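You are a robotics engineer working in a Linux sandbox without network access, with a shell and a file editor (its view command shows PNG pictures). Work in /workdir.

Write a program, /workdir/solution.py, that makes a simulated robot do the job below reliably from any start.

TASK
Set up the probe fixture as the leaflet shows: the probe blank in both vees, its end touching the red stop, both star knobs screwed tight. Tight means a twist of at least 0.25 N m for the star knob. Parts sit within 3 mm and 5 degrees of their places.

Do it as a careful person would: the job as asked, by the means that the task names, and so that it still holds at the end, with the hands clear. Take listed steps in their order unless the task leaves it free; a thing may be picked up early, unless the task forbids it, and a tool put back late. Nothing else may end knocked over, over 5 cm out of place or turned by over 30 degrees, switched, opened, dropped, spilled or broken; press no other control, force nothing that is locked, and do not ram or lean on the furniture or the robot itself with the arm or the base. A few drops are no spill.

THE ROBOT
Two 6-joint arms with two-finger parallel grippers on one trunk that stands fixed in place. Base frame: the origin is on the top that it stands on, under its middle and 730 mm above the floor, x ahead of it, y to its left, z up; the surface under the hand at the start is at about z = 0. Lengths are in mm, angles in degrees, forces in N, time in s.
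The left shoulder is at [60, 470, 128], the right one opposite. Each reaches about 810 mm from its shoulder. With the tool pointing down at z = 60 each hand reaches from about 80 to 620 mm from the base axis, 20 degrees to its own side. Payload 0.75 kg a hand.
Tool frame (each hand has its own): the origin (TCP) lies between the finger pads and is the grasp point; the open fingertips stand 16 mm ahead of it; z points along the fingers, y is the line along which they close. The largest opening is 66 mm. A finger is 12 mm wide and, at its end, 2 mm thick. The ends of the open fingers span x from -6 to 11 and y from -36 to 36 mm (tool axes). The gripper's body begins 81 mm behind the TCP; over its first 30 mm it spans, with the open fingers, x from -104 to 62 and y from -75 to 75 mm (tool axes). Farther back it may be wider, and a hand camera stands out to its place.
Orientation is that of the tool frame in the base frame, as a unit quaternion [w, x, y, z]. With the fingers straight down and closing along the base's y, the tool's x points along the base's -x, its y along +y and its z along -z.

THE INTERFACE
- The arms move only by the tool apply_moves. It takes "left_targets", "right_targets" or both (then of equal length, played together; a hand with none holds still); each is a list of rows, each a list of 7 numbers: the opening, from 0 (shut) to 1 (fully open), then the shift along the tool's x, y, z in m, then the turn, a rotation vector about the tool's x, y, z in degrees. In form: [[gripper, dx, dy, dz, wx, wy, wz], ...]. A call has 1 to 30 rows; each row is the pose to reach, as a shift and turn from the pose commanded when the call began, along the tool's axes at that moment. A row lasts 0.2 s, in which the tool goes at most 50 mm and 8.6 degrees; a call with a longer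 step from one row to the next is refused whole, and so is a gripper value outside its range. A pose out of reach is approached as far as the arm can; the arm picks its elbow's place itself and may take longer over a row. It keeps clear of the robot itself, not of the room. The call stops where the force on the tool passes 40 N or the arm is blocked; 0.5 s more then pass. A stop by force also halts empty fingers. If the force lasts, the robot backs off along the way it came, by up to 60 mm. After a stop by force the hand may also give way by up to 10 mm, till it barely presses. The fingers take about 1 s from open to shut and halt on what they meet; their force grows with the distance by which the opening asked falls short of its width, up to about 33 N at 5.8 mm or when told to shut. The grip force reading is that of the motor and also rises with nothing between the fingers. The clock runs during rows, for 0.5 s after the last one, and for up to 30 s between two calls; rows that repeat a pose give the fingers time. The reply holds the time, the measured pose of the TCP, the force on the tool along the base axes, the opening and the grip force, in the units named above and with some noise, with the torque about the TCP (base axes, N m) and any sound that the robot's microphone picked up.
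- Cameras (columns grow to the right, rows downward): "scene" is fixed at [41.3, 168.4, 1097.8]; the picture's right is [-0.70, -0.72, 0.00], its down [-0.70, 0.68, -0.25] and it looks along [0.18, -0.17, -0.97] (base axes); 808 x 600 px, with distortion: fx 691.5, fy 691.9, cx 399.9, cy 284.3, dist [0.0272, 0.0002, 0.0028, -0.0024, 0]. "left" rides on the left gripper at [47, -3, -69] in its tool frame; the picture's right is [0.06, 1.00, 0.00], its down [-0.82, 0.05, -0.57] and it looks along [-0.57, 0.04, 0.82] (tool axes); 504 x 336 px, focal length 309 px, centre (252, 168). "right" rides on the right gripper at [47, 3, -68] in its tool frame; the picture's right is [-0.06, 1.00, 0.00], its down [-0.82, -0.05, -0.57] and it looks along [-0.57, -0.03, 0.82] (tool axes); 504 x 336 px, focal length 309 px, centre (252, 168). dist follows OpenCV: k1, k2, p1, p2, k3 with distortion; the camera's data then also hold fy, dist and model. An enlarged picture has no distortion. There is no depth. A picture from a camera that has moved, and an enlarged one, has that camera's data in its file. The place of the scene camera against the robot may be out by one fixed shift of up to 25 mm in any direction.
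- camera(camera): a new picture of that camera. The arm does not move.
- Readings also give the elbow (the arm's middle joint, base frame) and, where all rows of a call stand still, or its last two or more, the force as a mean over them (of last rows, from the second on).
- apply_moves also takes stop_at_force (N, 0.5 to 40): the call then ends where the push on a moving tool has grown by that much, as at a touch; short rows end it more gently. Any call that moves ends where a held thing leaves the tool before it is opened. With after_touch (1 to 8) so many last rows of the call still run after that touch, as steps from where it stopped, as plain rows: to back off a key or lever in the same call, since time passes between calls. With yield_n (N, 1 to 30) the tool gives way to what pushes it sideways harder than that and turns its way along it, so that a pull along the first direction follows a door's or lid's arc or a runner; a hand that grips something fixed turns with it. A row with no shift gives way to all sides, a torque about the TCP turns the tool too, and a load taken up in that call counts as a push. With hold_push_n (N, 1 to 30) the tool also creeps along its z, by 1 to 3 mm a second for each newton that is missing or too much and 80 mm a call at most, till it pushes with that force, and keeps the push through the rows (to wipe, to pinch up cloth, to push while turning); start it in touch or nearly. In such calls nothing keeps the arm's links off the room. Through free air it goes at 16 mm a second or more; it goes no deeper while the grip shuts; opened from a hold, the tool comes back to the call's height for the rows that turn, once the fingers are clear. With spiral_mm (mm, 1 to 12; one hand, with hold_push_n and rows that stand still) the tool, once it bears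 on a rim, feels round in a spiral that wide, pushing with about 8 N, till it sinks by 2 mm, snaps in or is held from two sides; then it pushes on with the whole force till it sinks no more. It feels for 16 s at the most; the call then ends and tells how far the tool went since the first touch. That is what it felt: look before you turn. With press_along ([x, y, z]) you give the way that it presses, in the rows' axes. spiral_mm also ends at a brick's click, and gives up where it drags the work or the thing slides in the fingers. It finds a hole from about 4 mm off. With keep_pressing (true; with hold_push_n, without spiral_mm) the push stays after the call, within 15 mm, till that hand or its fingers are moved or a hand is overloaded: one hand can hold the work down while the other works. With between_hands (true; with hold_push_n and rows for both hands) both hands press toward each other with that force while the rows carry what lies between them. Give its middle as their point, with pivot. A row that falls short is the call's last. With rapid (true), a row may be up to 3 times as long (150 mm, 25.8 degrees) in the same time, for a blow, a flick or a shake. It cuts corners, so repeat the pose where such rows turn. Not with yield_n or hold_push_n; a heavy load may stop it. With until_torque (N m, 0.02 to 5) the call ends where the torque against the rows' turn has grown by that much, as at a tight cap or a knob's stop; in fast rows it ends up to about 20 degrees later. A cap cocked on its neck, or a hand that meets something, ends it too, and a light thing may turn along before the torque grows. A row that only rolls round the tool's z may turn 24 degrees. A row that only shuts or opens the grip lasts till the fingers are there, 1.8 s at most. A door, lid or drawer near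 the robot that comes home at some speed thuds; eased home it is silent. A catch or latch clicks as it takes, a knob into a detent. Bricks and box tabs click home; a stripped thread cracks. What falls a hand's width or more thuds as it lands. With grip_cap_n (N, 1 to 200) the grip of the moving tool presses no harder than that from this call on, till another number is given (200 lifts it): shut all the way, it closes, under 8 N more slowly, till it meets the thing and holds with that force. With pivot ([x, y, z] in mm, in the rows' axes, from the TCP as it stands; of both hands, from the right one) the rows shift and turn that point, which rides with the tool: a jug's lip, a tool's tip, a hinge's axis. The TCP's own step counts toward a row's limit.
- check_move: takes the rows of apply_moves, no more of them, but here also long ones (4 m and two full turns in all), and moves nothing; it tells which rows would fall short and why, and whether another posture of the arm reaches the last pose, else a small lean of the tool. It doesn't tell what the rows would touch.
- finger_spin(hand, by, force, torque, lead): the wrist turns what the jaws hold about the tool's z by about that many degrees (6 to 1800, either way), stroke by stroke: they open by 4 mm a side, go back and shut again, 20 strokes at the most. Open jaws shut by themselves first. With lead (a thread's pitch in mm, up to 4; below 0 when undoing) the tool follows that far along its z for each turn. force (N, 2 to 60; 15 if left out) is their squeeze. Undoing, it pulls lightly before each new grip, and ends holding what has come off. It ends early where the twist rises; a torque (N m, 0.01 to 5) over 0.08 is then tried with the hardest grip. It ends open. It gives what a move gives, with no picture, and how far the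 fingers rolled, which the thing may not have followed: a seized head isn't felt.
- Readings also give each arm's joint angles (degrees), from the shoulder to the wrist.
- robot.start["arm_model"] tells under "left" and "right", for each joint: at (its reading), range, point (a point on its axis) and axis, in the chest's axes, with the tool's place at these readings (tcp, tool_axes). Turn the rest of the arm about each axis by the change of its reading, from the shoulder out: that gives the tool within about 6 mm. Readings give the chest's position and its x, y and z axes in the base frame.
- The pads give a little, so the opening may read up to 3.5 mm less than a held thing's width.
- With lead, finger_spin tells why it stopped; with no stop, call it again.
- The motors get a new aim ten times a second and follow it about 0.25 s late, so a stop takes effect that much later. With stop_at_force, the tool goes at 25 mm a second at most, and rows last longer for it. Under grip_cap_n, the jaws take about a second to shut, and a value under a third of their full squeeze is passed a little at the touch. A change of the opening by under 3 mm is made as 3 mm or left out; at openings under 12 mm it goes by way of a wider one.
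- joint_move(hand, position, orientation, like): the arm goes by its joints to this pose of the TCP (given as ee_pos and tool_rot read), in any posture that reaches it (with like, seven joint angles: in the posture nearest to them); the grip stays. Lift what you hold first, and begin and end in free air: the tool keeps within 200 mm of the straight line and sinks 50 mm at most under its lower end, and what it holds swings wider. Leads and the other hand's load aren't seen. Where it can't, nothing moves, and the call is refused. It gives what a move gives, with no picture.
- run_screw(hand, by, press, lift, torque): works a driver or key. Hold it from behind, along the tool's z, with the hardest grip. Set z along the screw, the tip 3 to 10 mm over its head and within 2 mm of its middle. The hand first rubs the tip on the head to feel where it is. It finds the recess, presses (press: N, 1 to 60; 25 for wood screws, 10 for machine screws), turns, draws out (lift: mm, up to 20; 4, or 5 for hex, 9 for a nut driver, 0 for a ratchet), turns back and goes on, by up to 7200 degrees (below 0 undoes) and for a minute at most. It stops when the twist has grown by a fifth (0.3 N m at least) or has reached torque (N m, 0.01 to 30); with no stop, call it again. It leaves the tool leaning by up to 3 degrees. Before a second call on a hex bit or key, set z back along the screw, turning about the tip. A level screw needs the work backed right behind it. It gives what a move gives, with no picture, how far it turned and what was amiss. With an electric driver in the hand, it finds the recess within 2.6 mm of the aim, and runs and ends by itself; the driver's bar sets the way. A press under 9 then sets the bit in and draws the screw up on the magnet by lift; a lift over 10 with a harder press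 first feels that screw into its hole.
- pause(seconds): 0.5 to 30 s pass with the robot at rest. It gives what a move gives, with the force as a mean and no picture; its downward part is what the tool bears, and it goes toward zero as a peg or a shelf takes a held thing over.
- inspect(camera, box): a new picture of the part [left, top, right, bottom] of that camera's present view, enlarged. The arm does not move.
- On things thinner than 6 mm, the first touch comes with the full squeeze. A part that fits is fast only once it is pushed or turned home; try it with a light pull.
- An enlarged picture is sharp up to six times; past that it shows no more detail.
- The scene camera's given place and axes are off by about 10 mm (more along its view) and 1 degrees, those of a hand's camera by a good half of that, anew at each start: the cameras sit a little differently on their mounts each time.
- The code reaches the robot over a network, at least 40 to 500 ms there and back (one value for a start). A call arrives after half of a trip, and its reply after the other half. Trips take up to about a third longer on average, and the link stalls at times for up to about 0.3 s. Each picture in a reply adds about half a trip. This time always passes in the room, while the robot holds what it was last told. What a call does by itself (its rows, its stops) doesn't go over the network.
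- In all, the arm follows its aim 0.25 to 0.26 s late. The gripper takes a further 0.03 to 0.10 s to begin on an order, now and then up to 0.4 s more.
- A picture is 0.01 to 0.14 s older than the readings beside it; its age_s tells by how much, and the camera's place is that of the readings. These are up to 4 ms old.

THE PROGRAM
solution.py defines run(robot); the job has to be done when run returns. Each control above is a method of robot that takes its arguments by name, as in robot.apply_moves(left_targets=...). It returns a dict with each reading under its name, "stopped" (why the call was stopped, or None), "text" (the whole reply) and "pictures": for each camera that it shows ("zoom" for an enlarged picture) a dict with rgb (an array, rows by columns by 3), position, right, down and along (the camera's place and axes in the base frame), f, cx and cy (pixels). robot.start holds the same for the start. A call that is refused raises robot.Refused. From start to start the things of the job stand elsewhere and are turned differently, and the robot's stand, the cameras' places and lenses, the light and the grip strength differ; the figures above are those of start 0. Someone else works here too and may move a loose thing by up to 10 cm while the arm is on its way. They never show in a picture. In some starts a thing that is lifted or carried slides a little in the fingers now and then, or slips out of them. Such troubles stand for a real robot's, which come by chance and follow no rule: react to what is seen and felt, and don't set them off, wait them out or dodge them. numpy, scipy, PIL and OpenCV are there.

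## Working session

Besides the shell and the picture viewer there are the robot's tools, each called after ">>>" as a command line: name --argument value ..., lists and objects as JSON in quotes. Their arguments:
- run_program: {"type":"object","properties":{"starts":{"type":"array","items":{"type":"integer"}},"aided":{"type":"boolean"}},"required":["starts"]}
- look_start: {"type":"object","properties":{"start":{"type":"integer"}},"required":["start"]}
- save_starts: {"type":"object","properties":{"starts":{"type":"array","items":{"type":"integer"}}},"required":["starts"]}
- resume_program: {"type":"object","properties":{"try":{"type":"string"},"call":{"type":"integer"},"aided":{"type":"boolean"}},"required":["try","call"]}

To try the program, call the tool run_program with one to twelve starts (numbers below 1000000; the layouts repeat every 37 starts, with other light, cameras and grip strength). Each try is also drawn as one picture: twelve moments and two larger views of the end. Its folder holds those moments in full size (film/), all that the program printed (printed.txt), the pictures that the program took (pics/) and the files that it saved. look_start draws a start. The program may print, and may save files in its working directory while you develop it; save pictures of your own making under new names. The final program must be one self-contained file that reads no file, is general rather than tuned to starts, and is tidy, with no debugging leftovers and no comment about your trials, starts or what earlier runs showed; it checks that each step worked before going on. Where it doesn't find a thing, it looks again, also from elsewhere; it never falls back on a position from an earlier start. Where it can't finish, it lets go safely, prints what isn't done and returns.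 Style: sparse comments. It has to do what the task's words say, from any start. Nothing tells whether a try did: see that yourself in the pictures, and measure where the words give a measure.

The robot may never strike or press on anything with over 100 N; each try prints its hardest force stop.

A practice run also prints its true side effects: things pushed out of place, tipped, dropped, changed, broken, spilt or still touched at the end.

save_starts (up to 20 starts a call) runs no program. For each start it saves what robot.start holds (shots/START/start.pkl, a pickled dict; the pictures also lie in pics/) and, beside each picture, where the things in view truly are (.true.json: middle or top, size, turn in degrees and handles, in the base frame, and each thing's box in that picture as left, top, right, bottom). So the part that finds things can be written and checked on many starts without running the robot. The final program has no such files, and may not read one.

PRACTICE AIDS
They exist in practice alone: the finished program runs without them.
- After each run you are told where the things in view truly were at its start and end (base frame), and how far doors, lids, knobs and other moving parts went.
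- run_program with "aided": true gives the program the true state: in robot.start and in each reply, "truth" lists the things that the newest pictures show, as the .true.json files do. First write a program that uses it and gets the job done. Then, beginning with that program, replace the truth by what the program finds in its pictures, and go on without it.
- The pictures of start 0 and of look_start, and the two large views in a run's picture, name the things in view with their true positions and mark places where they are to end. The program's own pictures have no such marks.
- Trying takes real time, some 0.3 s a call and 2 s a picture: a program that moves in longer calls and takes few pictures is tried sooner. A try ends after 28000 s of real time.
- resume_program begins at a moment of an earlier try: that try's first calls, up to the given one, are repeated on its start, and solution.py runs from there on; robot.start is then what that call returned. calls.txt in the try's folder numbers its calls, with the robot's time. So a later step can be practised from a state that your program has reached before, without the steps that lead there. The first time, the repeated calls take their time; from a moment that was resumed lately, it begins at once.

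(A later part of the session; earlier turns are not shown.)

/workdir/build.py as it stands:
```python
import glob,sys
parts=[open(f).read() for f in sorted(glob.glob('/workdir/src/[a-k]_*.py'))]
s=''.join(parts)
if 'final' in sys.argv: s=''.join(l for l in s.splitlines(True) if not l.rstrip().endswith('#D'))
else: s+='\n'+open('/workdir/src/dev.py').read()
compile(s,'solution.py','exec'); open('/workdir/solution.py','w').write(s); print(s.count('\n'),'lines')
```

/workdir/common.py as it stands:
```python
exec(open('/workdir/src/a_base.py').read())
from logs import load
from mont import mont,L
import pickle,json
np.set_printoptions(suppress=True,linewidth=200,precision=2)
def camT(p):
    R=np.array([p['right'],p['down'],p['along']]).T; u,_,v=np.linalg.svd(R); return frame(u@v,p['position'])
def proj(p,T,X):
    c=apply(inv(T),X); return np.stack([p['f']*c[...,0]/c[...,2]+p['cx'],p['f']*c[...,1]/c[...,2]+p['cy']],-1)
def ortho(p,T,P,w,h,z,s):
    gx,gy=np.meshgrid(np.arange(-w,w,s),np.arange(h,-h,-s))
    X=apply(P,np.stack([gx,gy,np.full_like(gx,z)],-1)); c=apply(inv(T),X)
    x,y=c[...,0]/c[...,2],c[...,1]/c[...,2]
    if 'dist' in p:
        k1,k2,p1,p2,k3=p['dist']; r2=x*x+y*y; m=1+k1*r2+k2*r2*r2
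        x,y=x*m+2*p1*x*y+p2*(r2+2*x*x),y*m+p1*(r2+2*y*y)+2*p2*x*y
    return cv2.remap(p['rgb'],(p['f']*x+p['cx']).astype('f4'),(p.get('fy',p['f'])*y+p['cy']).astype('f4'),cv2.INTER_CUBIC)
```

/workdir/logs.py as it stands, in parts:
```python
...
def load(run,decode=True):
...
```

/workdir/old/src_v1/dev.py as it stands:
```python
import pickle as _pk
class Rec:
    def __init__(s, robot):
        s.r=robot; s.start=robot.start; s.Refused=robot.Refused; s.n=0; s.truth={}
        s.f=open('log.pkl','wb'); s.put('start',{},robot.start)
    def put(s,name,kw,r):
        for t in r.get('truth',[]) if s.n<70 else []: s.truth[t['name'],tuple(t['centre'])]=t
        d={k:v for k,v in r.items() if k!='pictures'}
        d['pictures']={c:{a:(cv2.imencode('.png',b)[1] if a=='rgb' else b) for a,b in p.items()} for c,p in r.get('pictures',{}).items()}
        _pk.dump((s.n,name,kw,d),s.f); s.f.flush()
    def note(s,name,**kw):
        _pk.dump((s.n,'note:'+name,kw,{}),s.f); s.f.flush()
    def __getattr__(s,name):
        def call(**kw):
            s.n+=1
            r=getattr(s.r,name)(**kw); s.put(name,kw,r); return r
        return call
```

```bash
cd /workdir && cat t1.py && cat logs.py && cat shots.py && cat mont.py && python - <<'E'
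import pickle
t=pickle.load(open('tmp/truth37.pkl','rb'))
print(type(t)); 
x=t[7]
print(type(x))
for a in (x if isinstance(x,list) else x.values()): print(a)
E
```

```text
import pickle
exec(open('/workdir/solution.py').read())
np.set_printoptions(suppress=True,linewidth=220,precision=2)
class Fake:
    n=0
    def __init__(s,st): s.start=pickle.load(open(f'/workdir/shots/{st}/start.pkl','rb')); s.T={h:read_pose(s.start,h) for h in('left','right')}
    def apply_moves(s,**kw):
        r=dict(s.start); r['stopped']=None; s.n+=1
        for h in s.T:
            if h+'_targets' in kw:
                rows=kw[h+'_targets']; P=[np.eye(4)]+[frame(rot(x[4:]),np.array(x[1:4])*1000) for x in rows]
                for a,b in zip(P,P[1:]): D=inv(a)@b; assert np.linalg.norm(D[:3,3])<50 and np.linalg.norm(rotvec(D[:3,:3]))<8.6
                s.T[h]=s.T[h]@P[-1]; s.rows=len(rows)
            x,y,z,w=Rotation.from_matrix(s.T[h][:3,:3]).as_quat(); r[h+'_tool_rot']=[w,x,y,z]; r[h+'_ee_pos']=s.T[h][:3,3]
        return r
import os; os.chdir('tmp')
R=Fake(26); J=Job(R); J.cal.marks['plate'].place=np.array([334,36,159.]); J.cal.marks['left'].place=np.array([365,315,0.]); J.cal.marks['right'].place=np.array([365,-305,0.])
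t0=time.time(); t=J.terrain(); print('terrain',time.time()-t0)
for h,a in J.arms.items():
    J.park(a); sg=np.sign(a.chain.shoulder[1])
    for x,y,yaw,lean in SURVEY:
        T=frame(tool_axes(yaw*sg,lean),[x,y*sg,200]); c=posture_cost(a,T)
        if np.isfinite(c): J.travel(a,T,t)
        print(h,x,y,c,R.rows,a.error(T))
    t0=time.time()
    for T in viewpoints(a,t,np.array([334,36,20.]),190,3)+viewpoints(a,t,np.array([300,380*sg,20.]),160,2): J.travel(a,T,t); print(T[:3,3],T[:3,:3]@SIGHT_LINE,a.q,R.rows)
    print(time.time()-t0)
for k in STEPS:
    t0=time.time(); goal=J.cal.marks['plate'].T@k.seats[0]
    c=tool_costs(J.arms[k.side],t,(goal@k.likenesses)[None]@k.grasps[:,None],k.widths+8,k.entry+20); print(k.name,c.min(),np.isfinite(c).sum(),time.time()-t0)
import pickle,cv2,glob
def load(run,decode=True):
    d=sorted(glob.glob(f'/workdir/runs/{run}*'))[0]
    out=[]
    with open(d+'/log.pkl','rb') as f:
        while True:
            try: e=pickle.load(f)
            except Exception: break
            if decode:
                for p in e[3].get('pictures',{}).values(): p['rgb']=cv2.imdecode(p['rgb'],cv2.IMREAD_UNCHANGED)
            out.append(e)
    return out
from common import *
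def shots(run):
    Lg=load(run); out=[]; truth=None; tag=None
    for i,(n,name,kw,r) in enumerate(Lg):
        if name=='note:shot': tag=kw
        if name=='note:truth': truth=kw['things']
        if name in('apply_moves','pause'): last=r
        if name in('camera','inspect'):
            out.append(dict(tag=tag['tag'],thing=tag.get('thing'),side=kw['camera'],p=list(r['pictures'].values())[0],read=last,zoom=name=='inspect'))
    return Lg[0][3],out,truth
import pickle,sys,numpy as np,cv2
def mont(ims,cols,name,scale=1):
    h=max(i.shape[0] for i in ims); w=max(i.shape[1] for i in ims)
    rows=(len(ims)+cols-1)//cols
    M=np.zeros((rows*h,cols*w,3),np.uint8)
    for k,i in enumerate(ims):
        M[k//cols*h:k//cols*h+i.shape[0],k%cols*w:k%cols*w+i.shape[1]]=i
    if scale!=1: M=cv2.resize(M,None,fx=scale,fy=scale,interpolation=cv2.INTER_AREA if scale<1 else cv2.INTER_CUBIC)
    cv2.imwrite(name,M[:,:,::-1])
from PIL import Image
def L(p): return np.array(Image.open(p).convert('RGB'))
if __name__=='__main__':
    a=sys.argv[1:]; cols=int(a[0]); sc=float(a[1])
    mont([L(p) for p in a[2:]],cols,'/workdir/tmp/m.png',sc)
<class 'dict'>
<class 'list'>
{'name': 'tooling plate', 'centre': [277.0, 80.0, 37.0], 'size': [260.0, 130.0, 74.0], 'yaw': 12.0, 'tilt': 0, 'foot_top_z': [0.0, 74.0]}
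{'name': 'dowel pin', 'centre': [276.0, 393.0, 24.0], 'size': [8.0, 8.0, 30.0], 'yaw': -7.0, 'tilt': 0, 'foot_top_z': [9.0, 39.0]}
{'name': 'dowel pin', 'centre': [267.0, 441.0, 24.0], 'size': [8.0, 8.0, 30.0], 'yaw': 171.0, 'tilt': 0, 'foot_top_z': [9.0, 39.0]}
{'name': 'dowel pin', 'centre': [284.0, 306.0, 24.0], 'size': [8.0, 8.0, 30.0], 'yaw': 45.0, 'tilt': 0, 'foot_top_z': [9.0, 39.0]}
{'name': 'dowel pin', 'centre': [249.0, 233.0, 24.0], 'size': [8.0, 8.0, 30.0], 'yaw': 119.0, 'tilt': 0, 'foot_top_z': [9.0, 39.0]}
{'name': 'dowelled vee block', 'centre': [308.0, 466.0, 20.0], 'size': [28.0, 52.0, 22.0], 'yaw': 18.0, 'tilt': 0, 'foot_top_z': [9.0, 31.0]}
{'name': 'heel post', 'centre': [387.0, -150.0, 31.0], 'size': [16.0, 16.0, 43.0], 'yaw': -58.0, 'tilt': 0, 'foot_top_z': [9.0, 52.0]}
{'name': 'strap clamp', 'centre': [271.0, -141.0, 15.0], 'size': [22.0, 90.0, 11.0], 'yaw': -127.0, 'tilt': 0, 'foot_top_z': [9.0, 20.0]}
{'name': 'thick washer', 'centre': [237.0, -315.0, 19.0], 'size': [22.0, 22.0, 4.0], 'yaw': -90.0, 'tilt': 0, 'foot_top_z': [17.0, 21.0]}
{'name': 'dowelled vee block', 'centre': [336.0, 381.0, 20.0], 'size': [28.0, 52.0, 22.0], 'yaw': 34.0, 'tilt': 0, 'foot_top_z': [9.0, 31.0]}
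{'name': 'heel post', 'centre': [444.0, -293.0, 31.0], 'size': [16.0, 16.0, 43.0], 'yaw': 159.0, 'tilt': 0, 'foot_top_z': [9.0, 52.0]}
{'name': 'strap clamp', 'centre': [286.0, -220.0, 15.0], 'size': [22.0, 90.0, 11.0], 'yaw': -90.0, 'tilt': 0, 'foot_top_z': [9.0, 20.0]}
{'name': 'thick washer', 'centre': [237.0, -355.0, 19.0], 'size': [22.0, 22.0, 4.0], 'yaw': -90.0, 'tilt': 0, 'foot_top_z': [17.0, 21.0]}
{'name': 'end stop', 'centre': [452.0, -135.0, 22.0], 'size': [20.0, 20.0, 44.0], 'yaw': -26.0, 'tilt': 0, 'foot_top_z': [0.0, 44.0]}
{'name': 'height setter', 'centre': [452.0, -253.0, 17.0], 'size': [24.0, 24.0, 34.0], 'yaw': 45.0, 'tilt': 0, 'foot_top_z': [0.0, 35.0]}
{'name': 'probe blank', 'centre': [389.0, 352.0, 31.0], 'size': [199.0, 4.0, 4.0], 'yaw': -90.0, 'tilt': 0, 'foot_top_z': [29.0, 33.0], 'box': [0, 25, 229, 37]}
```

```bash
cd /workdir && mkdir -p old/exp && mv src/x_*.py old/exp/ && mkdir -p old/an && mv an[0-9]*.py old/an/ && python build.py && python -m pyflakes solution.py 2>&1 | head
```

```text
1956 lines
python3.13: No module named pyflakes
```

>>> run_program --starts '[7,18]' --aided true

```text
start 7: the program ran to its end; ended at 1807 s after 955 calls; force stops 0; side effects: none; picture: runs/012_start7/film.png
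truly, at the start (base frame, mm): tooling plate middle [277.0, 80.0, 37.0], turned 12.0 degrees; dowel pin middle [276.0, 393.0, 24.0], turned -7.0 degrees; dowel pin middle [267.0, 441.0, 24.0], turned 171.0 degrees; dowel pin middle [284.0, 306.0, 24.0], turned 45.0 degrees; dowel pin middle [249.0, 233.0, 24.0], turned 119.0 degrees; dowelled vee block middle [308.0, 466.0, 20.0], turned 18.0 degrees; heel post middle [387.0, -150.0, 31.0], turned -58.0 degrees; strap clamp middle [271.0, -141.0, 15.0], turned -127.0 degrees; thick washer middle [237.0, -315.0, 19.0], turned -90.0 degrees; dowelled vee block middle [336.0, 381.0, 20.0], turned 34.0 degrees; heel post middle [444.0, -293.0, 31.0], turned 159.0 degrees; strap clamp middle [286.0, -220.0, 15.0], turned -90.0 degrees; thick washer middle [237.0, -355.0, 19.0], turned -90.0 degrees; end stop middle [452.0, -135.0, 22.0], turned -26.0 degrees; height setter middle [452.0, -253.0, 17.0], turned 45.0 degrees; probe blank middle [389.0, 352.0, 31.0], turned -90.0 degrees
truly, at the end (base frame, mm): tooling plate middle [277.0, 80.0, 37.0], turned 12.0 degrees; dowel pin middle [335.0, 50.0, 23.0], turned 115.0 degrees; dowelled vee block middle [234.0, 45.0, 33.0], turned 12.0 degrees; heel post middle [218.0, 116.0, 32.0], turned 159.0 degrees; strap clamp middle [225.0, 82.0, 51.0], turned 10.0 degrees; thick washer middle [322.0, 107.0, 58.0], turned 118.0 degrees; dowelled vee block middle [331.0, 67.0, 33.0], turned 12.0 degrees; heel post middle [316.0, 138.0, 32.0], turned 72.0 degrees; strap clamp middle [323.0, 104.0, 51.0], turned 12.0 degrees; end stop middle [390.0, 79.0, 32.0], turned 29.0 degrees; height setter middle [168.0, 87.0, 27.0], turned -139.0 degrees; probe blank middle [283.0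, 56.0, 43.0], turned 12.0 degrees; star knob middle [322.0, 107.0, 73.0], turned -80.0 degrees; star knob middle [225.0, 86.0, 73.0], turned -83.0 degrees; vee block board middle [309.0, 353.0, 17.0], turned -90.0 degrees; black hose middle [311.0, 547.0, 4.0]
The probe fixture is set up.
t 1807 cpu 176 MB 367 ['458 the strap clamp is out of reach that way', '478 the strap clamp cannot be put down as it is held', '494 the strap clamp is out of reach that way', '500 the strap clamp is out of reach that way', '506 the strap clamp is out of reach that way', '512 the strap clamp is out of reach that way']

start 18: the program ran to its end; ended at 1027 s after 673 calls; force stops 0; side effects: none; picture: runs/012_start18/film.png
truly, at the start (base frame, mm): tooling plate middle [320.0, -17.0, 37.0], turned 60.0 degrees; dowel pin middle [219.0, 418.0, 24.0], turned 127.0 degrees; dowel pin middle [245.0, 328.0, 24.0], turned -91.0 degrees; dowel pin middle [263.0, 195.0, 24.0], turned 147.0 degrees; dowelled vee block middle [302.0, 373.0, 20.0], turned 79.0 degrees; heel post middle [420.0, -191.0, 31.0], turned -6.0 degrees; strap clamp middle [272.0, -201.0, 15.0], turned 81.0 degrees; thick washer middle [244.0, -374.0, 19.0], turned -89.0 degrees; dowelled vee block middle [440.0, 290.0, 20.0], turned -49.0 degrees; heel post middle [373.0, -213.0, 31.0], turned -10.0 degrees; strap clamp middle [222.0, -263.0, 15.0], turned 84.0 degrees; thick washer middle [245.0, -414.0, 19.0], turned -89.0 degrees; end stop middle [438.0, -254.0, 31.0], turned -36.0 degrees; height setter middle [400.0, -430.0, 26.0], turned 102.0 degrees; probe blank middle [395.0, 301.0, 31.0], turned -91.0 degrees; star knob middle [337.0, -343.0, 22.0], turned -89.0 degrees
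truly, at the end (base frame, mm): tooling plate middle [320.0, -17.0, 37.0], turned 59.0 degrees; dowelled vee block middle [316.0, -73.0, 33.0], turned 60.0 degrees; heel post middle [253.0, -36.0, 32.0], turned 109.0 degrees; strap clamp middle [178.0, 53.0, 6.0], turned -45.0 degrees; thick washer middle [244.0, -374.0, 19.0], turned -89.0 degrees; dowelled vee block middle [367.0, 13.0, 33.0], turned -120.0 degrees; heel post middle [304.0, 50.0, 32.0], turned -52.0 degrees; strap clamp middle [284.0, -53.0, 51.0], turned 60.0 degrees; thick washer middle [245.0, -414.0, 19.0], turned -89.0 degrees; end stop middle [398.0, 65.0, 32.0], turned -1.0 degrees; height setter middle [241.0, -92.0, 27.0], turned 152.0 degrees; probe blank middle [342.0, -29.0, 43.0], turned -120.0 degrees; star knob middle [337.0, -343.0, 22.0], turned -89.0 degrees; star knob middle [265.0, -324.0, 22.0], turned 89.0 degrees; black hose middle [311.0, 497.0, 4.0]; black plug middle [206.0, 479.0, 7.0], turned 90.0 degrees
Not finished: a strap clamp could not be put in its place.
t 1027 cpu 139 MB 370 ['247 the vee block cannot be put down as it is held', '302 the left arm was stopped: stopped in row 8 (left hand): the ', '568 the right arm was stopped: stopped in row 8 (right hand): th', '598 the strap clamp is out of reach that way', '604 the strap clamp is out of reach that way', '610 the strap clamp is out of reach that way']
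```

View /workdir/runs/012_start7/film.png

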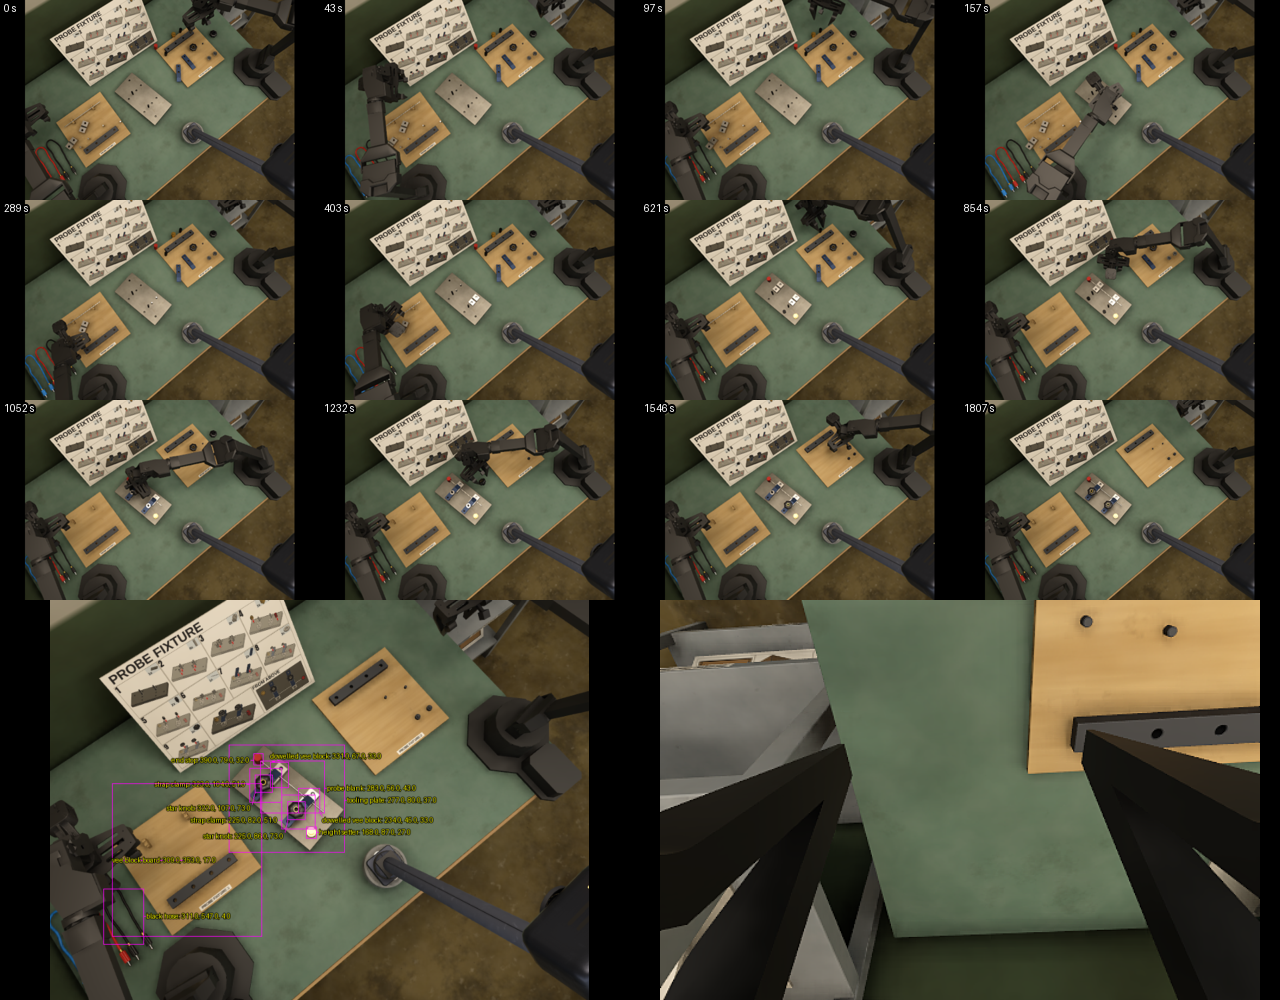

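```bash
cd /workdir && wc -l runs/012_start*/log.txt && cut -c1-260 runs/012_start7/log.txt | head -120
```

```text
  281 runs/012_start18/log.txt
  457 runs/012_start7/log.txt
  738 total
36|54 board [304.39 354.19  -0.43] 0.9518828451882845
69|108 board [ 307.72 -248.08    1.04] 0.8579940417080437
69|108 plate [273.21  81.96 372.42] 0.9714081486776269
82|136 fingers 0.14574798017956495 [ 0.31 -0.53 -0.54]
96|162 fingers 0.14430445995288738 [-0.65  0.48 -0.16]
96|162 spot vee block [([303.0, 468.0, 20.0], 0, np.float64(0.74), 'T2'), ([332.0, 383.0, 20.0], 0, np.float64(0.69), 'T2')]
96|162 spot probe blank [([384.0, 354.0, 31.0], 90, np.float64(0.51), 'T2')]
96|162 spot dowel pin [([279.0, 308.0, 24.0], 0, np.float64(0.75), 'T1'), ([245.0, 235.0, 24.0], 0, np.float64(0.72), 'T1'), ([262.0, 443.0, 24.0], 0, np.float64(0.69), 'T1'), ([272.0, 395.0, 24.0], 0, np.float64(0.59), 'T2'), ([185.0, 346.0, 11.0], 99, np.flo
96|162 spot end stop [([448.0, -132.0, 22.0], 0, np.float64(0.67), 'T2')]
96|162 spot height setter [([448.0, -250.0, 17.0], 0, np.float64(0.7), 'T3')]
96|162 spot strap clamp [([267.0, -138.0, 14.0], 0, np.float64(0.74), 'T2'), ([283.0, -218.0, 14.0], 0, np.float64(0.7), 'T3')]
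96|162 spot star knob [([325.0, -425.0, 13.0], 180, np.float64(0.59), 'T999'), ([327.0, -283.0, 21.0], 7, np.float64(0.51), 'T999')]
96|162 spot heel post [([383.0, -148.0, 31.0], 0, np.float64(0.66), 'T2'), ([441.0, -291.0, 30.0], 0, np.float64(0.65), 'T3'), ([443.0, -299.0, 20.0], 140, np.float64(0.36), 'T14'), ([441.0, -287.0, 14.0], 100, np.float64(0.28), 'T17')]
96|162 spot washer [([234.0, -353.0, 19.0], 0, np.float64(0.71), 'T3'), ([234.0, -312.0, 19.0], 0, np.float64(0.68), 'T3'), ([325.0, -414.0, 16.0], 58, np.float64(0.2), 'T107'), ([315.0, -424.0, 16.0], 59, np.float64(0.19), 'T106')]
100|198 examine dowel pin [279.1  308.37  23.79] moved [-0.35  0.21 -0.01] tilt 0 score 0.71 T1
100|198 plan dowel pin left cost 0.0 tilts 0 0  [233.71  30.43   8.  ]
103|202   near 40 [ 0.05  0.04 -0.03] share 0.62
106|205   near 14 [ 0.  0. -0.] share 0.70
108|208   at grasp [ 0.28 -0.17 -0.08] opening 22
109|209   shut w 6.7 off 0.0 [-0.05  0.   -0.03]
111|211   gauge 0 [0.77 0.71 0.77 0.48] [-0.75  0.1  -0.1 ] [-0.03 -0.15  0.  ] w 6.7
114|214   plate agreement 0.74
115|214   gauge 0 [0.72 0.54 0.5  0.52] [-0.01 -0.01  0.2 ] [0.04 0.14 0.  ] w 6.7
117|218   over [ 0.09 -0.12 -0.53]
118|219   in 0 [-0.04 -0.8  -1.8 ] [0.2, -3.1, 1.1]
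119|220   down 0 5 [ 0.24 -0.72 -0.38] [0.0, -0.7, 1.5]
120|222   down 0 -1 [ 0.06 -0.94  1.26] [1.0, -1.4, 6.2]
125|229   seated dowel pin [-0.07  0.15 -0.21] tilt 0.3 [0.84 0.76 0.47 0.28 0.32 0.84]
129|235 examine dowel pin [245.22 234.67  23.89] moved [0.03 0.12 0.06] tilt 0 score 0.83 T1
129|235 plan dowel pin left cost 0.0 tilts 0 0  [226.4   63.61   8.  ]
132|239   near 40 [-0.04 -0.   -0.06] share 0.72
135|242   near 14 [-0.04 -0.01 -0.06] share 0.78
137|245   at grasp [0.13 0.51 0.16] opening 22
138|247   shut w 6.7 off -0.3 [ 0.15  0.   -0.  ]
140|249   gauge 0 [0.75 0.75 0.68 0.61] [-0.58  0.01 -0.33] [ 0.16 -0.16  0.  ] w 6.7
143|253   plate agreement 0.89
144|253   gauge 0 [0.71 0.61 0.62 0.49] [-0.06 -0.    0.17] [-0.03  0.01 -0.  ] w 6.7
146|256   over [-0.05  0.54 -1.15]
147|257   in 0 [ 0.11 -0.92  0.2 ] [0.6, -2.0, 2.1]
148|259   down 0 5 [-0.05 -0.8   0.78] [0.4, -2.2, 2.7]
149|260   down 0 -1 [-0.01 -1.08  1.46] [-0.2, -1.3, 7.9]
154|269   seated dowel pin [ 0.04  0.15 -0.03] tilt 0.0 [0.81 0.79 0.45 0.31 0.28 0.81]
158|278 examine dowel pin [262.04 443.12  23.53] moved [ 0.34 -0.11 -0.19] tilt 0 score 0.70 T1
158|278 plan dowel pin left cost 0.0 tilts 0 0  [331.4   51.97   8.  ]
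161|284   near 40 [-0.09  0.04 -0.14] share 0.67
164|287   near 14 [-0.01 -0.05 -0.05] share 0.66
166|290   at grasp [ 0.2  -0.7   0.19] opening 22
167|291   shut w 6.6 off 0.7 [ 0.08  0.   -0.11]
169|293   gauge 0 [0.66 0.63 0.53 0.59] [-0.41  0.14  0.01] [-0.08 -0.06  0.  ] w 6.6
172|297   plate agreement 0.76
173|297   gauge 0 [0.72 0.48 0.56 0.37] [0.04 0.01 0.1 ] [-0.04  0.09  0.  ] w 6.6
175|301   over [-0.46  0.04 -2.41]
176|302   in 0 [ 0.27 -0.85 -1.35] [-0.6, -2.6, 1.4]
177|303   down 0 5 [ 0.16 -0.76  0.37] [0.6, -3.0, 2.6]
178|305   down 0 -1 [ 0.56 -1.47  0.76] [-0.1, -1.4, 13.1]
183|312   seated dowel pin [0.07 0.16 0.09] tilt 0.1 [0.85 0.76 0.47 0.27 0.3  0.85]
187|319 examine dowel pin [271.63 395.19  23.58] moved [-0.25 -0.02 -0.19] tilt 0 score 0.83 T2
187|319 plan dowel pin left cost 0.0 tilts 0 0  [324.07  85.16   8.  ]
190|323   near 40 [0.01 0.04 0.03] share 0.67
193|326   near 14 [-0.02  0.02 -0.03] share 0.70
195|329   at grasp [0.23 0.   0.73] opening 22
196|330   shut w 6.7 off -0.0 [-0.17  0.    0.16]
198|333   gauge 0 [0.74 0.7  0.58 0.46] [-0.53 -0.03  0.14] [ 0.2  -0.07  0.  ] w 6.7
201|337   plate agreement 0.77
202|337   gauge 0 [0.75 0.61 0.66 0.55] [ 0.02 -0.   -0.03] [ 0.03  0.01 -0.  ] w 6.7
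204|340   over [-0.54  0.5  -1.4 ]
205|342   in 0 [ 0.   -1.11  0.64] [0.7, -2.1, 2.0]
206|343   down 0 5 [-0.12 -0.85 -0.04] [-0.3, -1.9, 2.6]
207|345   down 0 -1 [ 0.04 -1.11  1.23] [-0.7, -1.1, 8.3]
212|353   seated dowel pin [0.12 0.15 0.34] tilt 0.3 [0.84 0.83 0.47 0.31 0.33 0.84]
216|361 examine vee block [303.23 467.9   19.3 ] moved [ 0.3  -0.22 -0.43] tilt 0 score 0.88 T2
216|361 plan vee block left cost 0.0 tilts 0 0  [230.08  46.99  22.  ]
219|364   near 40 [0.01 0.02 0.05] share 0.90
222|367   near 14 [-0.02 -0.04  0.03] share 0.89
224|370   at grasp [ 0.33  0.21 -0.21] opening 42
225|371   shut w 27.8 off 0.4 [ 0.16  0.   -0.07]
227|373   gauge 0 [0.89 0.89 0.42 0.33] [-1.13  0.1  -0.2 ] [-0.19  0.08  0.02] w 27.8
230|378   plate agreement 0.55
231|378   gauge 0 [0.82 0.82 0.4  0.41] [0.02 0.01 0.08] [ 0.05 -0.08  0.01] w 27.8
233|382   over [ 0.43  0.65 -0.77]
234|383   in 0 [0.14 0.05 0.5 ] [0.8, -1.4, -0.4]
235|384   down 0 10 [-0.06 -0.07 -0.7 ] [0.2, -1.2, -0.1]
236|386   down 0 5 [-0.06 -0.39 -0.31] [0.0, -1.2, -0.3]
237|387   down 0 -1 [ 0.13 -0.61  1.58] [0.4, -0.5, 7.6]
242|395   seated vee block [-0.06  0.75  0.57] tilt 0.1 [0.82 0.81 0.32 0.19 0.12 0.82]
246|403 examine vee block [331.74 382.95  19.78] moved [ 0.18 -0.15  0.06] tilt 0 score 0.91 T2
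246|403 plan vee block left cost 0.0 tilts 0 0  [327.72  68.56  22.  ]
249|408   near 40 [-0.02 -0.05 -0.02] share 0.90
252|411   near 14 [-0.01  0.01 -0.04] share 0.88
254|414   at grasp [ 0.53 -0.13  0.28] opening 42
255|416   shut w 27.8 off 0.1 [ 0.   -0.    0.15]
257|418   gauge 0 [0.83 0.83 0.4  0.4 ] [-1.09  0.08 -0.07] [ 0.05 -0.01 -0.22] w 27.8
260|422   plate agreement 0.71
261|422   gauge 0 [0.8  0.8  0.38 0.39] [0.07 0.01 0.02] [-0.05  0.04  0.  ] w 27.8
263|426   over [-0.47  0.67 -2.01]
265|428   over [-0.75  1.58 -0.95]
267|431   over [-0.82  1.89 -2.3 ]
268|432   in 0 [ 0.42 -0.75  0.02] [0.0, -0.3, 0.6]
269|434   down 0 5 [ 0.08 -0.43  0.2 ] [0.3, -0.9, -0.7]
270|435   down 0 -1 [ 0.18 -0.65  1.59] [-0.2, -0.8, 5.3]
275|443   seated vee block [0.09 0.53 0.6 ] tilt 0.3 [0.87 0.87 0.53 0.21 0.13 0.87]
280|456 examine height setter [ 447.94 -250.74   17.51] moved [-0.48 -0.31  0.32] tilt 0 score 0.83 T4
280|456 plan height setter right cost 0.2 tilts 0 0  [164.5   88.83  10.  ]
283|460   near 40 [-0.07 -0.08  0.02] share 0.84
286|462   near 14 [0.03 0.02 0.04] share 0.84
288|465   at grasp [ 0.08 -1.06 -1.01] opening 30
289|467   shut w 22.6 off 0.8 [ 0.14 -0.    0.12]
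291|469   gauge 0 [0.85 0.61 0.51 0.52] [ 0.51  0.03 -0.15] [-0.34  0.3  -0.01] w 22.6
295|477   plate agreement 0.64
296|477   gauge 0 [0.84 0.68 0.72 0.51] [ 0.03  0.07 -0.24] [-0.16 -0.14 -0.  ] w 22.6
298|480   over [-0.09 -1.19 -0.63]
300|483   over [ 0.1  -0.49 -0.02]
301|484   in 0 [1.25 0.5  1.94] [0.8, 3.3, 1.9]
302|486   down 0 5 [1.14 0.84 2.02] [0.4, 0.2, 0.9]
303|487   down 0 -1 [1.16 0.68 2.91] [0.1, -3.9, 1.6]
305|490   down 2.5 -1 [1.01 0.61 2.72] [0.1, -2.6, 5.3]
310|498   seated height setter [0.39 0.13 0.99] tilt 0.3 [0.85 0.85 0.74 0.43 0.41 0.85]
314|508 examine end stop [ 448.09 -132.67   21.77] moved [-0.29 -0.22  0.1 ] tilt 0 score 0.81 T2
314|508 plan end stop right cost 1.1 tilts 20 20  [386.6   81.57  10.  ]
317|512   near 40 [ 0.1  -0.1   0.01] share 0.80
```

```bash
cd /workdir && cut -c1-330 runs/012_start7/log.txt | sed -n '121,460p' | grep -v "  near\|gauge 0\|plate agreement\|  shut\|at grasp\|  down 0 [15]" 
```

```text
331|527   over [ 0.24 -1.32  1.78]
333|530   over [ 1.04 -0.99 -1.34]
335|532   over [-0.16 -0.41  0.05]
336|534   in 0 [0.43 0.52 2.92] [3.1, 7.6, 0.9]
340|538   over [ 0.69 -1.14 -0.51]
342|541   over [ 0.54 -1.48  0.05]
344|544   over [ 1.   -0.76  2.76]
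345|546   in 1 [ 0.68 -0.25  0.2 ] [0.3, 0.3, 1.7]
347|548   down 0 -1 [ 0.7  -0.06  4.78] [2.4, 3.9, 1.0]
349|551   down 2.5 -1 [ 0.49 -0.22  1.02] [0.2, -0.6, 7.2]
354|560   seated end stop [ 0.11 -0.02  0.25] tilt 0.4 [0.89 0.88 0.67 0.55 0.53 0.89]
358|566 examine heel post [ 383.35 -147.99   30.4 ] moved [-0.07 -0.47 -0.23] tilt 0 score 0.84 T2
358|566 plan heel post right cost 0.7 tilts 10 10  [214.3  118.26  10.  ]
375|590   over [-0.49 -1.96 -1.91]
377|593   over [ 0.71 -0.2   0.43]
378|594   in 0 [ 0.21  0.09 -1.12] [0.2, 2.4, 1.6]
379|596   down 0 -1 [-0.13  0.41  1.32] [1.8, 2.7, 11.6]
384|604   seated heel post [ 0.26  0.33 -0.03] tilt 0.3 [0.89 0.87 0.66 0.57 0.52 0.89]
388|612 examine heel post [ 440.04 -290.66   30.26] moved [-0.55 -0.03 -0.19] tilt 0 score 0.84 T4
388|612 plan heel post right cost 2.2 tilts 30 30  [311.95 139.82  10.  ]
405|637   over [-0.01  0.45  0.27]
406|639   in 0 [-0.41 -0.1  -1.12] [2.1, 4.0, 2.1]
407|640   down 0 -1 [-0.12 -0.45  2.1 ] [0.2, -1.1, 5.1]
412|650   seated heel post [ 0.52  0.68 -0.15] tilt 0.5 [0.88 0.8  0.72 0.63 0.52 0.88]
421|667 examine probe blank [384.46 355.36  28.57] moved [-0.03  1.77 -1.96] tilt 90 score 0.60 T3
423|673 examine probe blank [384.49 358.66  30.67] moved [-0.01  5.06  0.14] tilt 90 score 0.65 T4
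423|673 plan probe blank left cost 0.1 tilts 0 0  [178.58  35.59  43.3 ]
440|696   over [-0.39  0.06 -0.5 ]
441|698   in 0 [-0.27  0.33  0.99] [-0.3, 0.0, 8.1]
442|699   down 0 -1 [-0.27  0.51  1.87] [0.8, -0.7, 3.3]
443|700   pushed -5.84957426695917 [-5.47 -2.36  0.62] [-6.5, 3.4, 1.2]
448|708   seated probe blank [-0.75  0.14 -0.27] tilt 0.5 [0.67 0.55 0.67]
452|714 gap [[ 0.3   0.31  0.23  0.24  0.2   0.32]
 [-0.16  0.84  1.84  2.9   3.8   4.8 ]]
457|726 examine strap clamp [ 267.1  -138.65   14.26] moved [-0.28 -0.57  0.17] tilt 0 score 0.82 T2
457|726 plan strap clamp right cost 0.5 tilts 10 10  [221.84  84.07  45.3 ]
458|726 MISHAP the strap clamp is out of reach that way
463|734 examine strap clamp [ 267.2  -138.75   14.07] moved [ 0.11 -0.1  -0.19] tilt 0 score 0.81 T2
463|734 plan strap clamp right cost 0.7 tilts 10 10  [221.84  84.07  45.3 ]
478|747 MISHAP the strap clamp cannot be put down as it is held
486|758   set down [-0.5  -1.18  0.05]
493|769 examine strap clamp [359.6  -50.03   5.54] moved [-0.9   0.15  0.59] tilt 0 score 0.78 T1
493|769 plan strap clamp right cost 0.5 tilts 10 10  [221.84  84.07  45.3 ]
494|769 MISHAP the strap clamp is out of reach that way
499|777 examine strap clamp [359.63 -50.09   5.31] moved [ 0.03 -0.06 -0.23] tilt 0 score 0.82 T1
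499|777 plan strap clamp left cost 0.5 tilts 10 10  [221.84  84.07  45.3 ]
500|777 MISHAP the strap clamp is out of reach that way
505|785 examine strap clamp [359.58 -50.12   4.97] moved [-0.05 -0.03 -0.34] tilt 0 score 0.80 T2
505|785 plan strap clamp right cost 6.6 tilts 10 10  [221.84  84.07  45.3 ]
506|785 MISHAP the strap clamp is out of reach that way
511|792 examine strap clamp [359.45 -50.04   5.19] moved [-0.13  0.08  0.22] tilt 0 score 0.80 T2
511|792 plan strap clamp left cost 6.6 tilts 10 10  [221.84  84.07  45.3 ]
512|792 MISHAP the strap clamp is out of reach that way
517|800 examine strap clamp [359.51 -50.11   5.31] moved [ 0.06 -0.07  0.11] tilt 0 score 0.80 T2
517|800 plan strap clamp right cost 3.7 tilts 0 0 relay [361. -49.   0.]
534|830   set down [-0.22 -0.08  0.49]
540|838 examine strap clamp [361.48 -48.94   4.83] moved [ 0.69  0.14 -0.56] tilt 2 score 0.86 T2
540|838 plan strap clamp left cost 0.5 tilts 10 10  [221.84  84.07  45.3 ]
541|838 MISHAP the strap clamp is out of reach that way
546|847 examine strap clamp [361.32 -49.42   5.18] moved [-0.16 -0.47  0.35] tilt 0 score 0.79 T1
546|847 plan strap clamp right cost 0.5 tilts 10 10  [221.84  84.07  45.3 ]
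563|866   over [ 0.44 -0.25 -1.44]
564|868   in 0 [0.26 0.54 3.71] [1.8, 6.4, -0.3]
568|872   over [-0.71 -0.49 -2.85]
570|874   over [ 0.01 -0.33 -1.86]
571|876   in 1 [0.8  0.67 3.26] [-2.2, -6.2, 5.5]
575|880   over [-0.92 -0.56 -2.33]
577|883   over [-0.01 -0.04  0.06]
578|884   in 2 [-0.46 -0.03  0.72] [0.4, 4.4, 0.1]
581|889   down 0 -1 [-0.75 -0.33  1.58] [-0.3, -2.9, 2.0]
586|896   seated strap clamp [0.94 0.64 0.31] tilt 0.5 [0.88 0.35 0.33 0.79 0.87 0.87]
590|903 examine strap clamp [ 282.48 -218.13   13.89] moved [-0.07 -0.54 -0.14] tilt 0 score 0.74 T3
590|903 plan strap clamp right cost 2.5 tilts 30 30  [319.47 105.65  45.3 ]
607|925   over [ 1.31 -0.34  0.96]
609|927   over [ 0.77 -0.85  1.53]
611|930   over [ 0.65 -0.66  0.84]
612|931   in 0 [ 0.64 -0.13 -2.08] [-0.3, -0.6, -0.3]
615|935   down 0 -1 [1.03 0.14 1.07] [-0.5, -1.4, 0.4]
620|942   seated strap clamp [0.52 0.52 0.21] tilt 0.2 [0.78 0.35 0.36 0.83 0.36 0.83]
624|952 examine washer [ 233.4  -352.84   18.56] moved [-0.25 -0.23 -0.21] tilt 0 score 0.70 T4
624|952 plan washer right cost 1.0 tilts 10 10  [220.96  88.    56.3 ]
635|964 MISHAP the right arm was stopped: stopped in row 4 (right hand): the held thing left the tool; the commanded pose is now the measured one
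641|973 examine washer [ 233.58 -352.97   18.53] moved [-0.   -0.93  7.49] tilt 0 score 0.70 T3
641|973 plan washer right cost 1.0 tilts 10 10  [220.96  88.    56.3 ]
658|996   over [ 0.4  -0.85  0.8 ]
660|998   over [ 0.44 -0.7  -1.81]
662|1001   over [-0.42 -0.66 -3.55]
663|1002   in 0 [-0.1  -0.29 -1.74] [1.3, 0.4, 1.5]
665|1005   down 0 -1 [0.1  0.08 0.66] [1.2, 0.9, 3.6]
670|1013   seated washer [ 0.13 -0.09  0.06] tilt 0.6 [0.8  0.72 0.64 0.59 0.43 0.8 ]
674|1021 examine washer [ 233.45 -313.03   18.77] moved [-0.24 -0.54 -0.18] tilt 0 score 0.74 T3
674|1021 plan washer right cost 5.4 tilts 20 20  [318.62 109.57  56.3 ]
691|1043   over [-0.11 -0.35  1.06]
692|1044   in 0 [-0.05 -0.5  -2.28] [3.9, 8.5, 0.3]
694|1047   down 0 -1 [0.1  0.57 3.23] [1.8, 2.5, 5.1]
696|1050   down 2.5 -1 [0.19 0.01 3.37] [-1.3, -2.1, 3.7]
698|1052   down -2.5 -1 [0.24 0.44 3.36] [4.3, 8.2, 2.4]
700|1055   down 5 -1 [-0.27  0.55  3.45] [-4.8, -9.3, 3.0]
702|1057   down -5 -1 [-0.21  0.54  3.25] [3.7, 6.2, 3.1]
708|1066   seated washer [ 0.16 -0.04  0.73] tilt 0.6 [0.82 0.65 0.85 0.59 0.47 0.82]
712|1074 examine star knob [ 324.7  -425.23   12.56] moved [-0.53  0.17 -0.16] tilt 180 score 0.62 T999
714|1079 examine star knob [ 324.66 -425.36   12.56] moved [-0.58  0.04 -0.16] tilt 180 score 0.62 T999
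714|1079 plan star knob right cost 17.2 tilts 40 50 relay [293.5  -48.29  19.45]
729|1098 MISHAP the star knob cannot be put down as it is held
737|1112   set down [0.24 0.66 0.67]
744|1124 examine star knob [344.48 -34.83  17.59] moved [ 2.72  3.51 -1.25] tilt 90 score 0.52 T999
746|1131 examine star knob [345.44 -34.67  19.6 ] moved [3.68 3.67 0.77] tilt 90 score 0.61 T999
746|1131 plan star knob left cost 6.4 tilts 15 18 relay [131.48 181.71   7.6 ]
747|1131 MISHAP the star knob is out of reach that way
752|1143 examine star knob [345.01 -34.9   19.72] moved [-0.43 -0.22  0.12] tilt 90 score 0.57 T999
754|1150 examine star knob [345.43 -33.86  18.99] moved [-0.01  0.82 -0.61] tilt 90 score 0.60 T999
754|1150 plan star knob right cost 6.6 tilts 15 18 relay [ 121.48 -188.29    7.6 ]
755|1150 MISHAP the star knob is out of reach that way
760|1162 examine star knob [345.47 -34.79  19.14] moved [ 0.04 -0.94  0.15] tilt 90 score 0.61 T999
762|1169 examine star knob [345.25 -34.52  19.36] moved [-0.18 -0.66  0.37] tilt 90 score 0.59 T999
762|1169 plan star knob right cost 7.0 tilts 0 33 relay [270.52 -49.71   7.6 ]
779|1196   set down [0.08 1.39 3.89]
785|1205 examine star knob [278.56 -42.59  14.2 ] moved [-2.55  5.02 -3.45] tilt 57 score 0.56 T999
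788|1215 examine star knob [276.6  -45.86  12.69] moved [-4.51  1.75 -4.96] tilt 65 score 0.55 T999
788|1215 plan star knob left cost 2.4 tilts 25 40  [220.98  88.01  68.  ]
789|1215 MISHAP the star knob is out of reach that way
794|1223 examine star knob [283.04 -43.99  12.99] moved [6.44 1.88 0.3 ] tilt 90 score 0.53 T999
796|1227 examine star knob [276.32 -42.91  14.31] moved [-0.28  2.95  1.61] tilt 57 score 0.53 T999
796|1227 plan star knob right cost 1.7 tilts 27 30  [220.98  88.01  68.  ]
813|1250   over [ 0.7  -1.13  0.57]
815|1253   over [-1.17 -0.42  1.03]
817|1255   over [-0.17 -0.98  0.66]
818|1257   in 0 [-0.08  0.96  4.3 ] [-0.4, -2.4, 6.8]
822|1262   over [ 0.5  -0.65  1.07]
824|1264   over [-0.14 -0.82  0.46]
826|1267   over [-0.5   0.57 -0.62]
827|1269   in 1 [-0.54  1.61  4.12] [-0.8, -1.5, 7.7]
831|1274   over [ 0.08 -0.33  0.38]
832|1275   in 2 [0.86 0.84 3.95] [-0.5, -0.4, 6.9]
835|1279   over [ 0.55 -0.42 -0.73]
836|1281   in 3 [ 0.4  -0.91  2.58] [-0.6, -4.0, 7.0]
840|1285   over [-1.17  0.4  -0.13]
842|1288   over [-0.36 -0.55 -0.45]
843|1290   in 4 [-0.13 -0.07  3.32] [-0.5, -1.2, 6.0]
846|1294   over [-1.13 -0.76  0.33]
848|1297   over [-0.12  0.14 -0.09]
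849|1298   in 5 [ 0.1  -0.29  1.38] [0.2, 0.8, 1.7]
850|1300   down 0 -1 [0.24 0.2  2.03] [-0.3, 0.0, 1.4]
855|1308   seated star knob [0.12 0.37 0.41] tilt 1.1 [0.72 0.67 0.58 0.55 0.57 0.51]
855|1308 tighten left 0.0003595008970660169 [-67.41  14.55  96.59   0.1   67.11  -2.18]
867|1392   spin None [ 3.83 -5.96 -3.16] [-66.69  15.26  95.96  -1.16  67.3  145.91] 5.9
right_gripper_force: 0.1
right_joint angles: [10.1, -18.7, 0.0, 110.6, -3.7, 86.6, 8.4]
right_elbow: [21.1, -476.9, 431.0]
chest position: [-0.2, -0.2, 128.1]
chest axes: [[1.0, 0.0, 0.0], [0.0, 1.0, 0.0], [0.0, 0.0, 1.0]]
fingers rolled: 1050.0
strokes: 7
868|1468   spin None [  1.86  -2.29 -25.16] [-66.78  16.59  98.52  -1.54  63.09  51.73] 65.9
right_gripper_force: 0.0
right_joint angles: [10.1, -18.9, 0.0, 110.7, -3.7, 86.5, 8.4]
right_elbow: [20.1, -476.8, 430.8]
chest position: [-0.2, -0.2, 128.1]
chest axes: [[1.0, 0.0, 0.0], [0.0, 1.0, 0.0], [0.0, 0.0, 1.0]]
fingers rolled: 858.0
strokes: 7
869|1481   spin the twist at the wrist rose to the torque asked for [  0.43  -5.16 -25.25] [-66.64  16.6   98.54  -2.58  62.56  55.52] 8.9, 0.0, 110.7, -3.7, 86.5, 8.4]
right_elbow: [20.1, -476.8, 430.8]
chest position: [-0.2, -0.2, 128.1]
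chest axes: [[1.0, 0.0, 0.0], [0.0, 1.0, 0.0], [0.0, 0.0, 1.0]]
fingers rolled: 0.0
strokes: 2
stopped: the twist at the wrist rose to the torque asked for
875|1489   seated star knob [-0.02  0.03  1.77] tilt 0.6 [0.75 0.74 0.74 0.52 0.67 0.47]
875|1489 tighten left 0.0003587807682823926 [-67.4   15.01  97.21   0.1   66.03  -2.18]
884|1531   spin the twist at the wrist rose to the torque asked for [ 1.78 -2.94  1.01] [-67.78  15.77  95.65   0.42  67.68  62.01] 9, 0.0, 110.7, -3.7, 86.5, 8.4]
right_elbow: [20.1, -476.8, 430.8]
chest position: [-0.2, -0.2, 128.1]
chest axes: [[1.0, 0.0, 0.0], [0.0, 1.0, 0.0], [0.0, 0.0, 1.0]]
fingers rolled: 264.0
strokes: 4
stopped: the twist at the wrist rose to the torque asked for
890|1539   seated star knob [ 0.28 -0.1   0.41] tilt 0.6 [0.68 0.65 0.54 0.51 0.51 0.46]
895|1549 examine star knob [ 327.03 -282.67   21.05] moved [0.01 0.26 0.28] tilt 8 score 0.62 T999
897|1556 examine star knob [ 326.43 -282.15   21.16] moved [-0.59  0.77  0.39] tilt 0 score 0.76 T999
897|1556 plan star knob right cost 2.0 tilts 30 30  [318.63 109.58  68.  ]
914|1579   over [ 1.35 -0.01  3.85]
916|1582   over [ 0.43 -0.66 -0.26]
917|1583   in 0 [ 0.61 -0.32  0.92] [-0.8, -2.4, 8.7]
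918|1584   down 0 -1 [ 0.74 -0.34  3.9 ] [-2.6, -6.4, 11.6]
920|1587   down 2.5 -1 [ 0.85 -0.42  3.93] [-3.8, -8.8, 3.1]
922|1589   down -2.5 -1 [ 0.61 -0.39  3.87] [-4.9, -8.9, 12.6]
924|1592   down 5 5 [1.11 0.66 0.92] [-0.8, -0.3, 4.2]
925|1593   down 5 -1 [ 0.91 -0.12  3.9 ] [-4.2, -8.7, 11.0]
927|1596   down -5 -1 [0.81 0.38 4.15] [2.2, 4.2, 2.5]
933|1605   seated star knob [0.51 0.39 0.82] tilt 0.3 [0.57 0.6  0.66 0.69 0.48 0.66]
933|1605 tighten left 0.000356494848914662 [-54.52  19.76  88.61   0.09  69.86  -2.17]
945|1690   spin None [ 3.06 -4.95 -1.75] [-54.61  20.33  87.81   0.02  70.56 142.63] 5.8
right_gripper_force: 0.0
right_joint angles: [10.4, -19.2, 0.0, 111.4, -3.7, 86.7, 8.9]
right_elbow: [18.0, -477.9, 431.2]
chest position: [-0.2, -0.2, 128.1]
chest axes: [[1.0, 0.0, 0.0], [0.0, 1.0, 0.0], [0.0, 0.0, 1.0]]
fingers rolled: 1050.0
strokes: 7
946|1755   spin None [ 1.8  -3.77 -4.41] [-54.67  20.6   87.92   0.14  70.82 149.52] 65.8
right_gripper_force: 0.0
right_joint angles: [10.4, -19.4, 0.0, 111.4, -3.7, 86.7, 8.9]
right_elbow: [17.1, -477.8, 431.1]
chest position: [-0.2, -0.2, 128.1]
chest axes: [[1.0, 0.0, 0.0], [0.0, 1.0, 0.0], [0.0, 0.0, 1.0]]
fingers rolled: 910.0
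strokes: 6
947|1792   spin the twist at the wrist rose to the torque asked for [ 0.23 -1.83 -5.02] [-54.53  21.12  87.25  -0.14  70.91  -1.76] 4, 0.0, 111.4, -3.7, 86.7, 8.9]
right_elbow: [17.1, -477.8, 431.1]
chest position: [-0.2, -0.2, 128.1]
chest axes: [[1.0, 0.0, 0.0], [0.0, 1.0, 0.0], [0.0, 0.0, 1.0]]
fingers rolled: 226.0
strokes: 4
stopped: the twist at the wrist rose to the torque asked for
953|1800   seated star knob [-0.28 -0.08 -0.01] tilt 0.8 [0.71 0.63 0.6  0.5  0.52 0.71]
```

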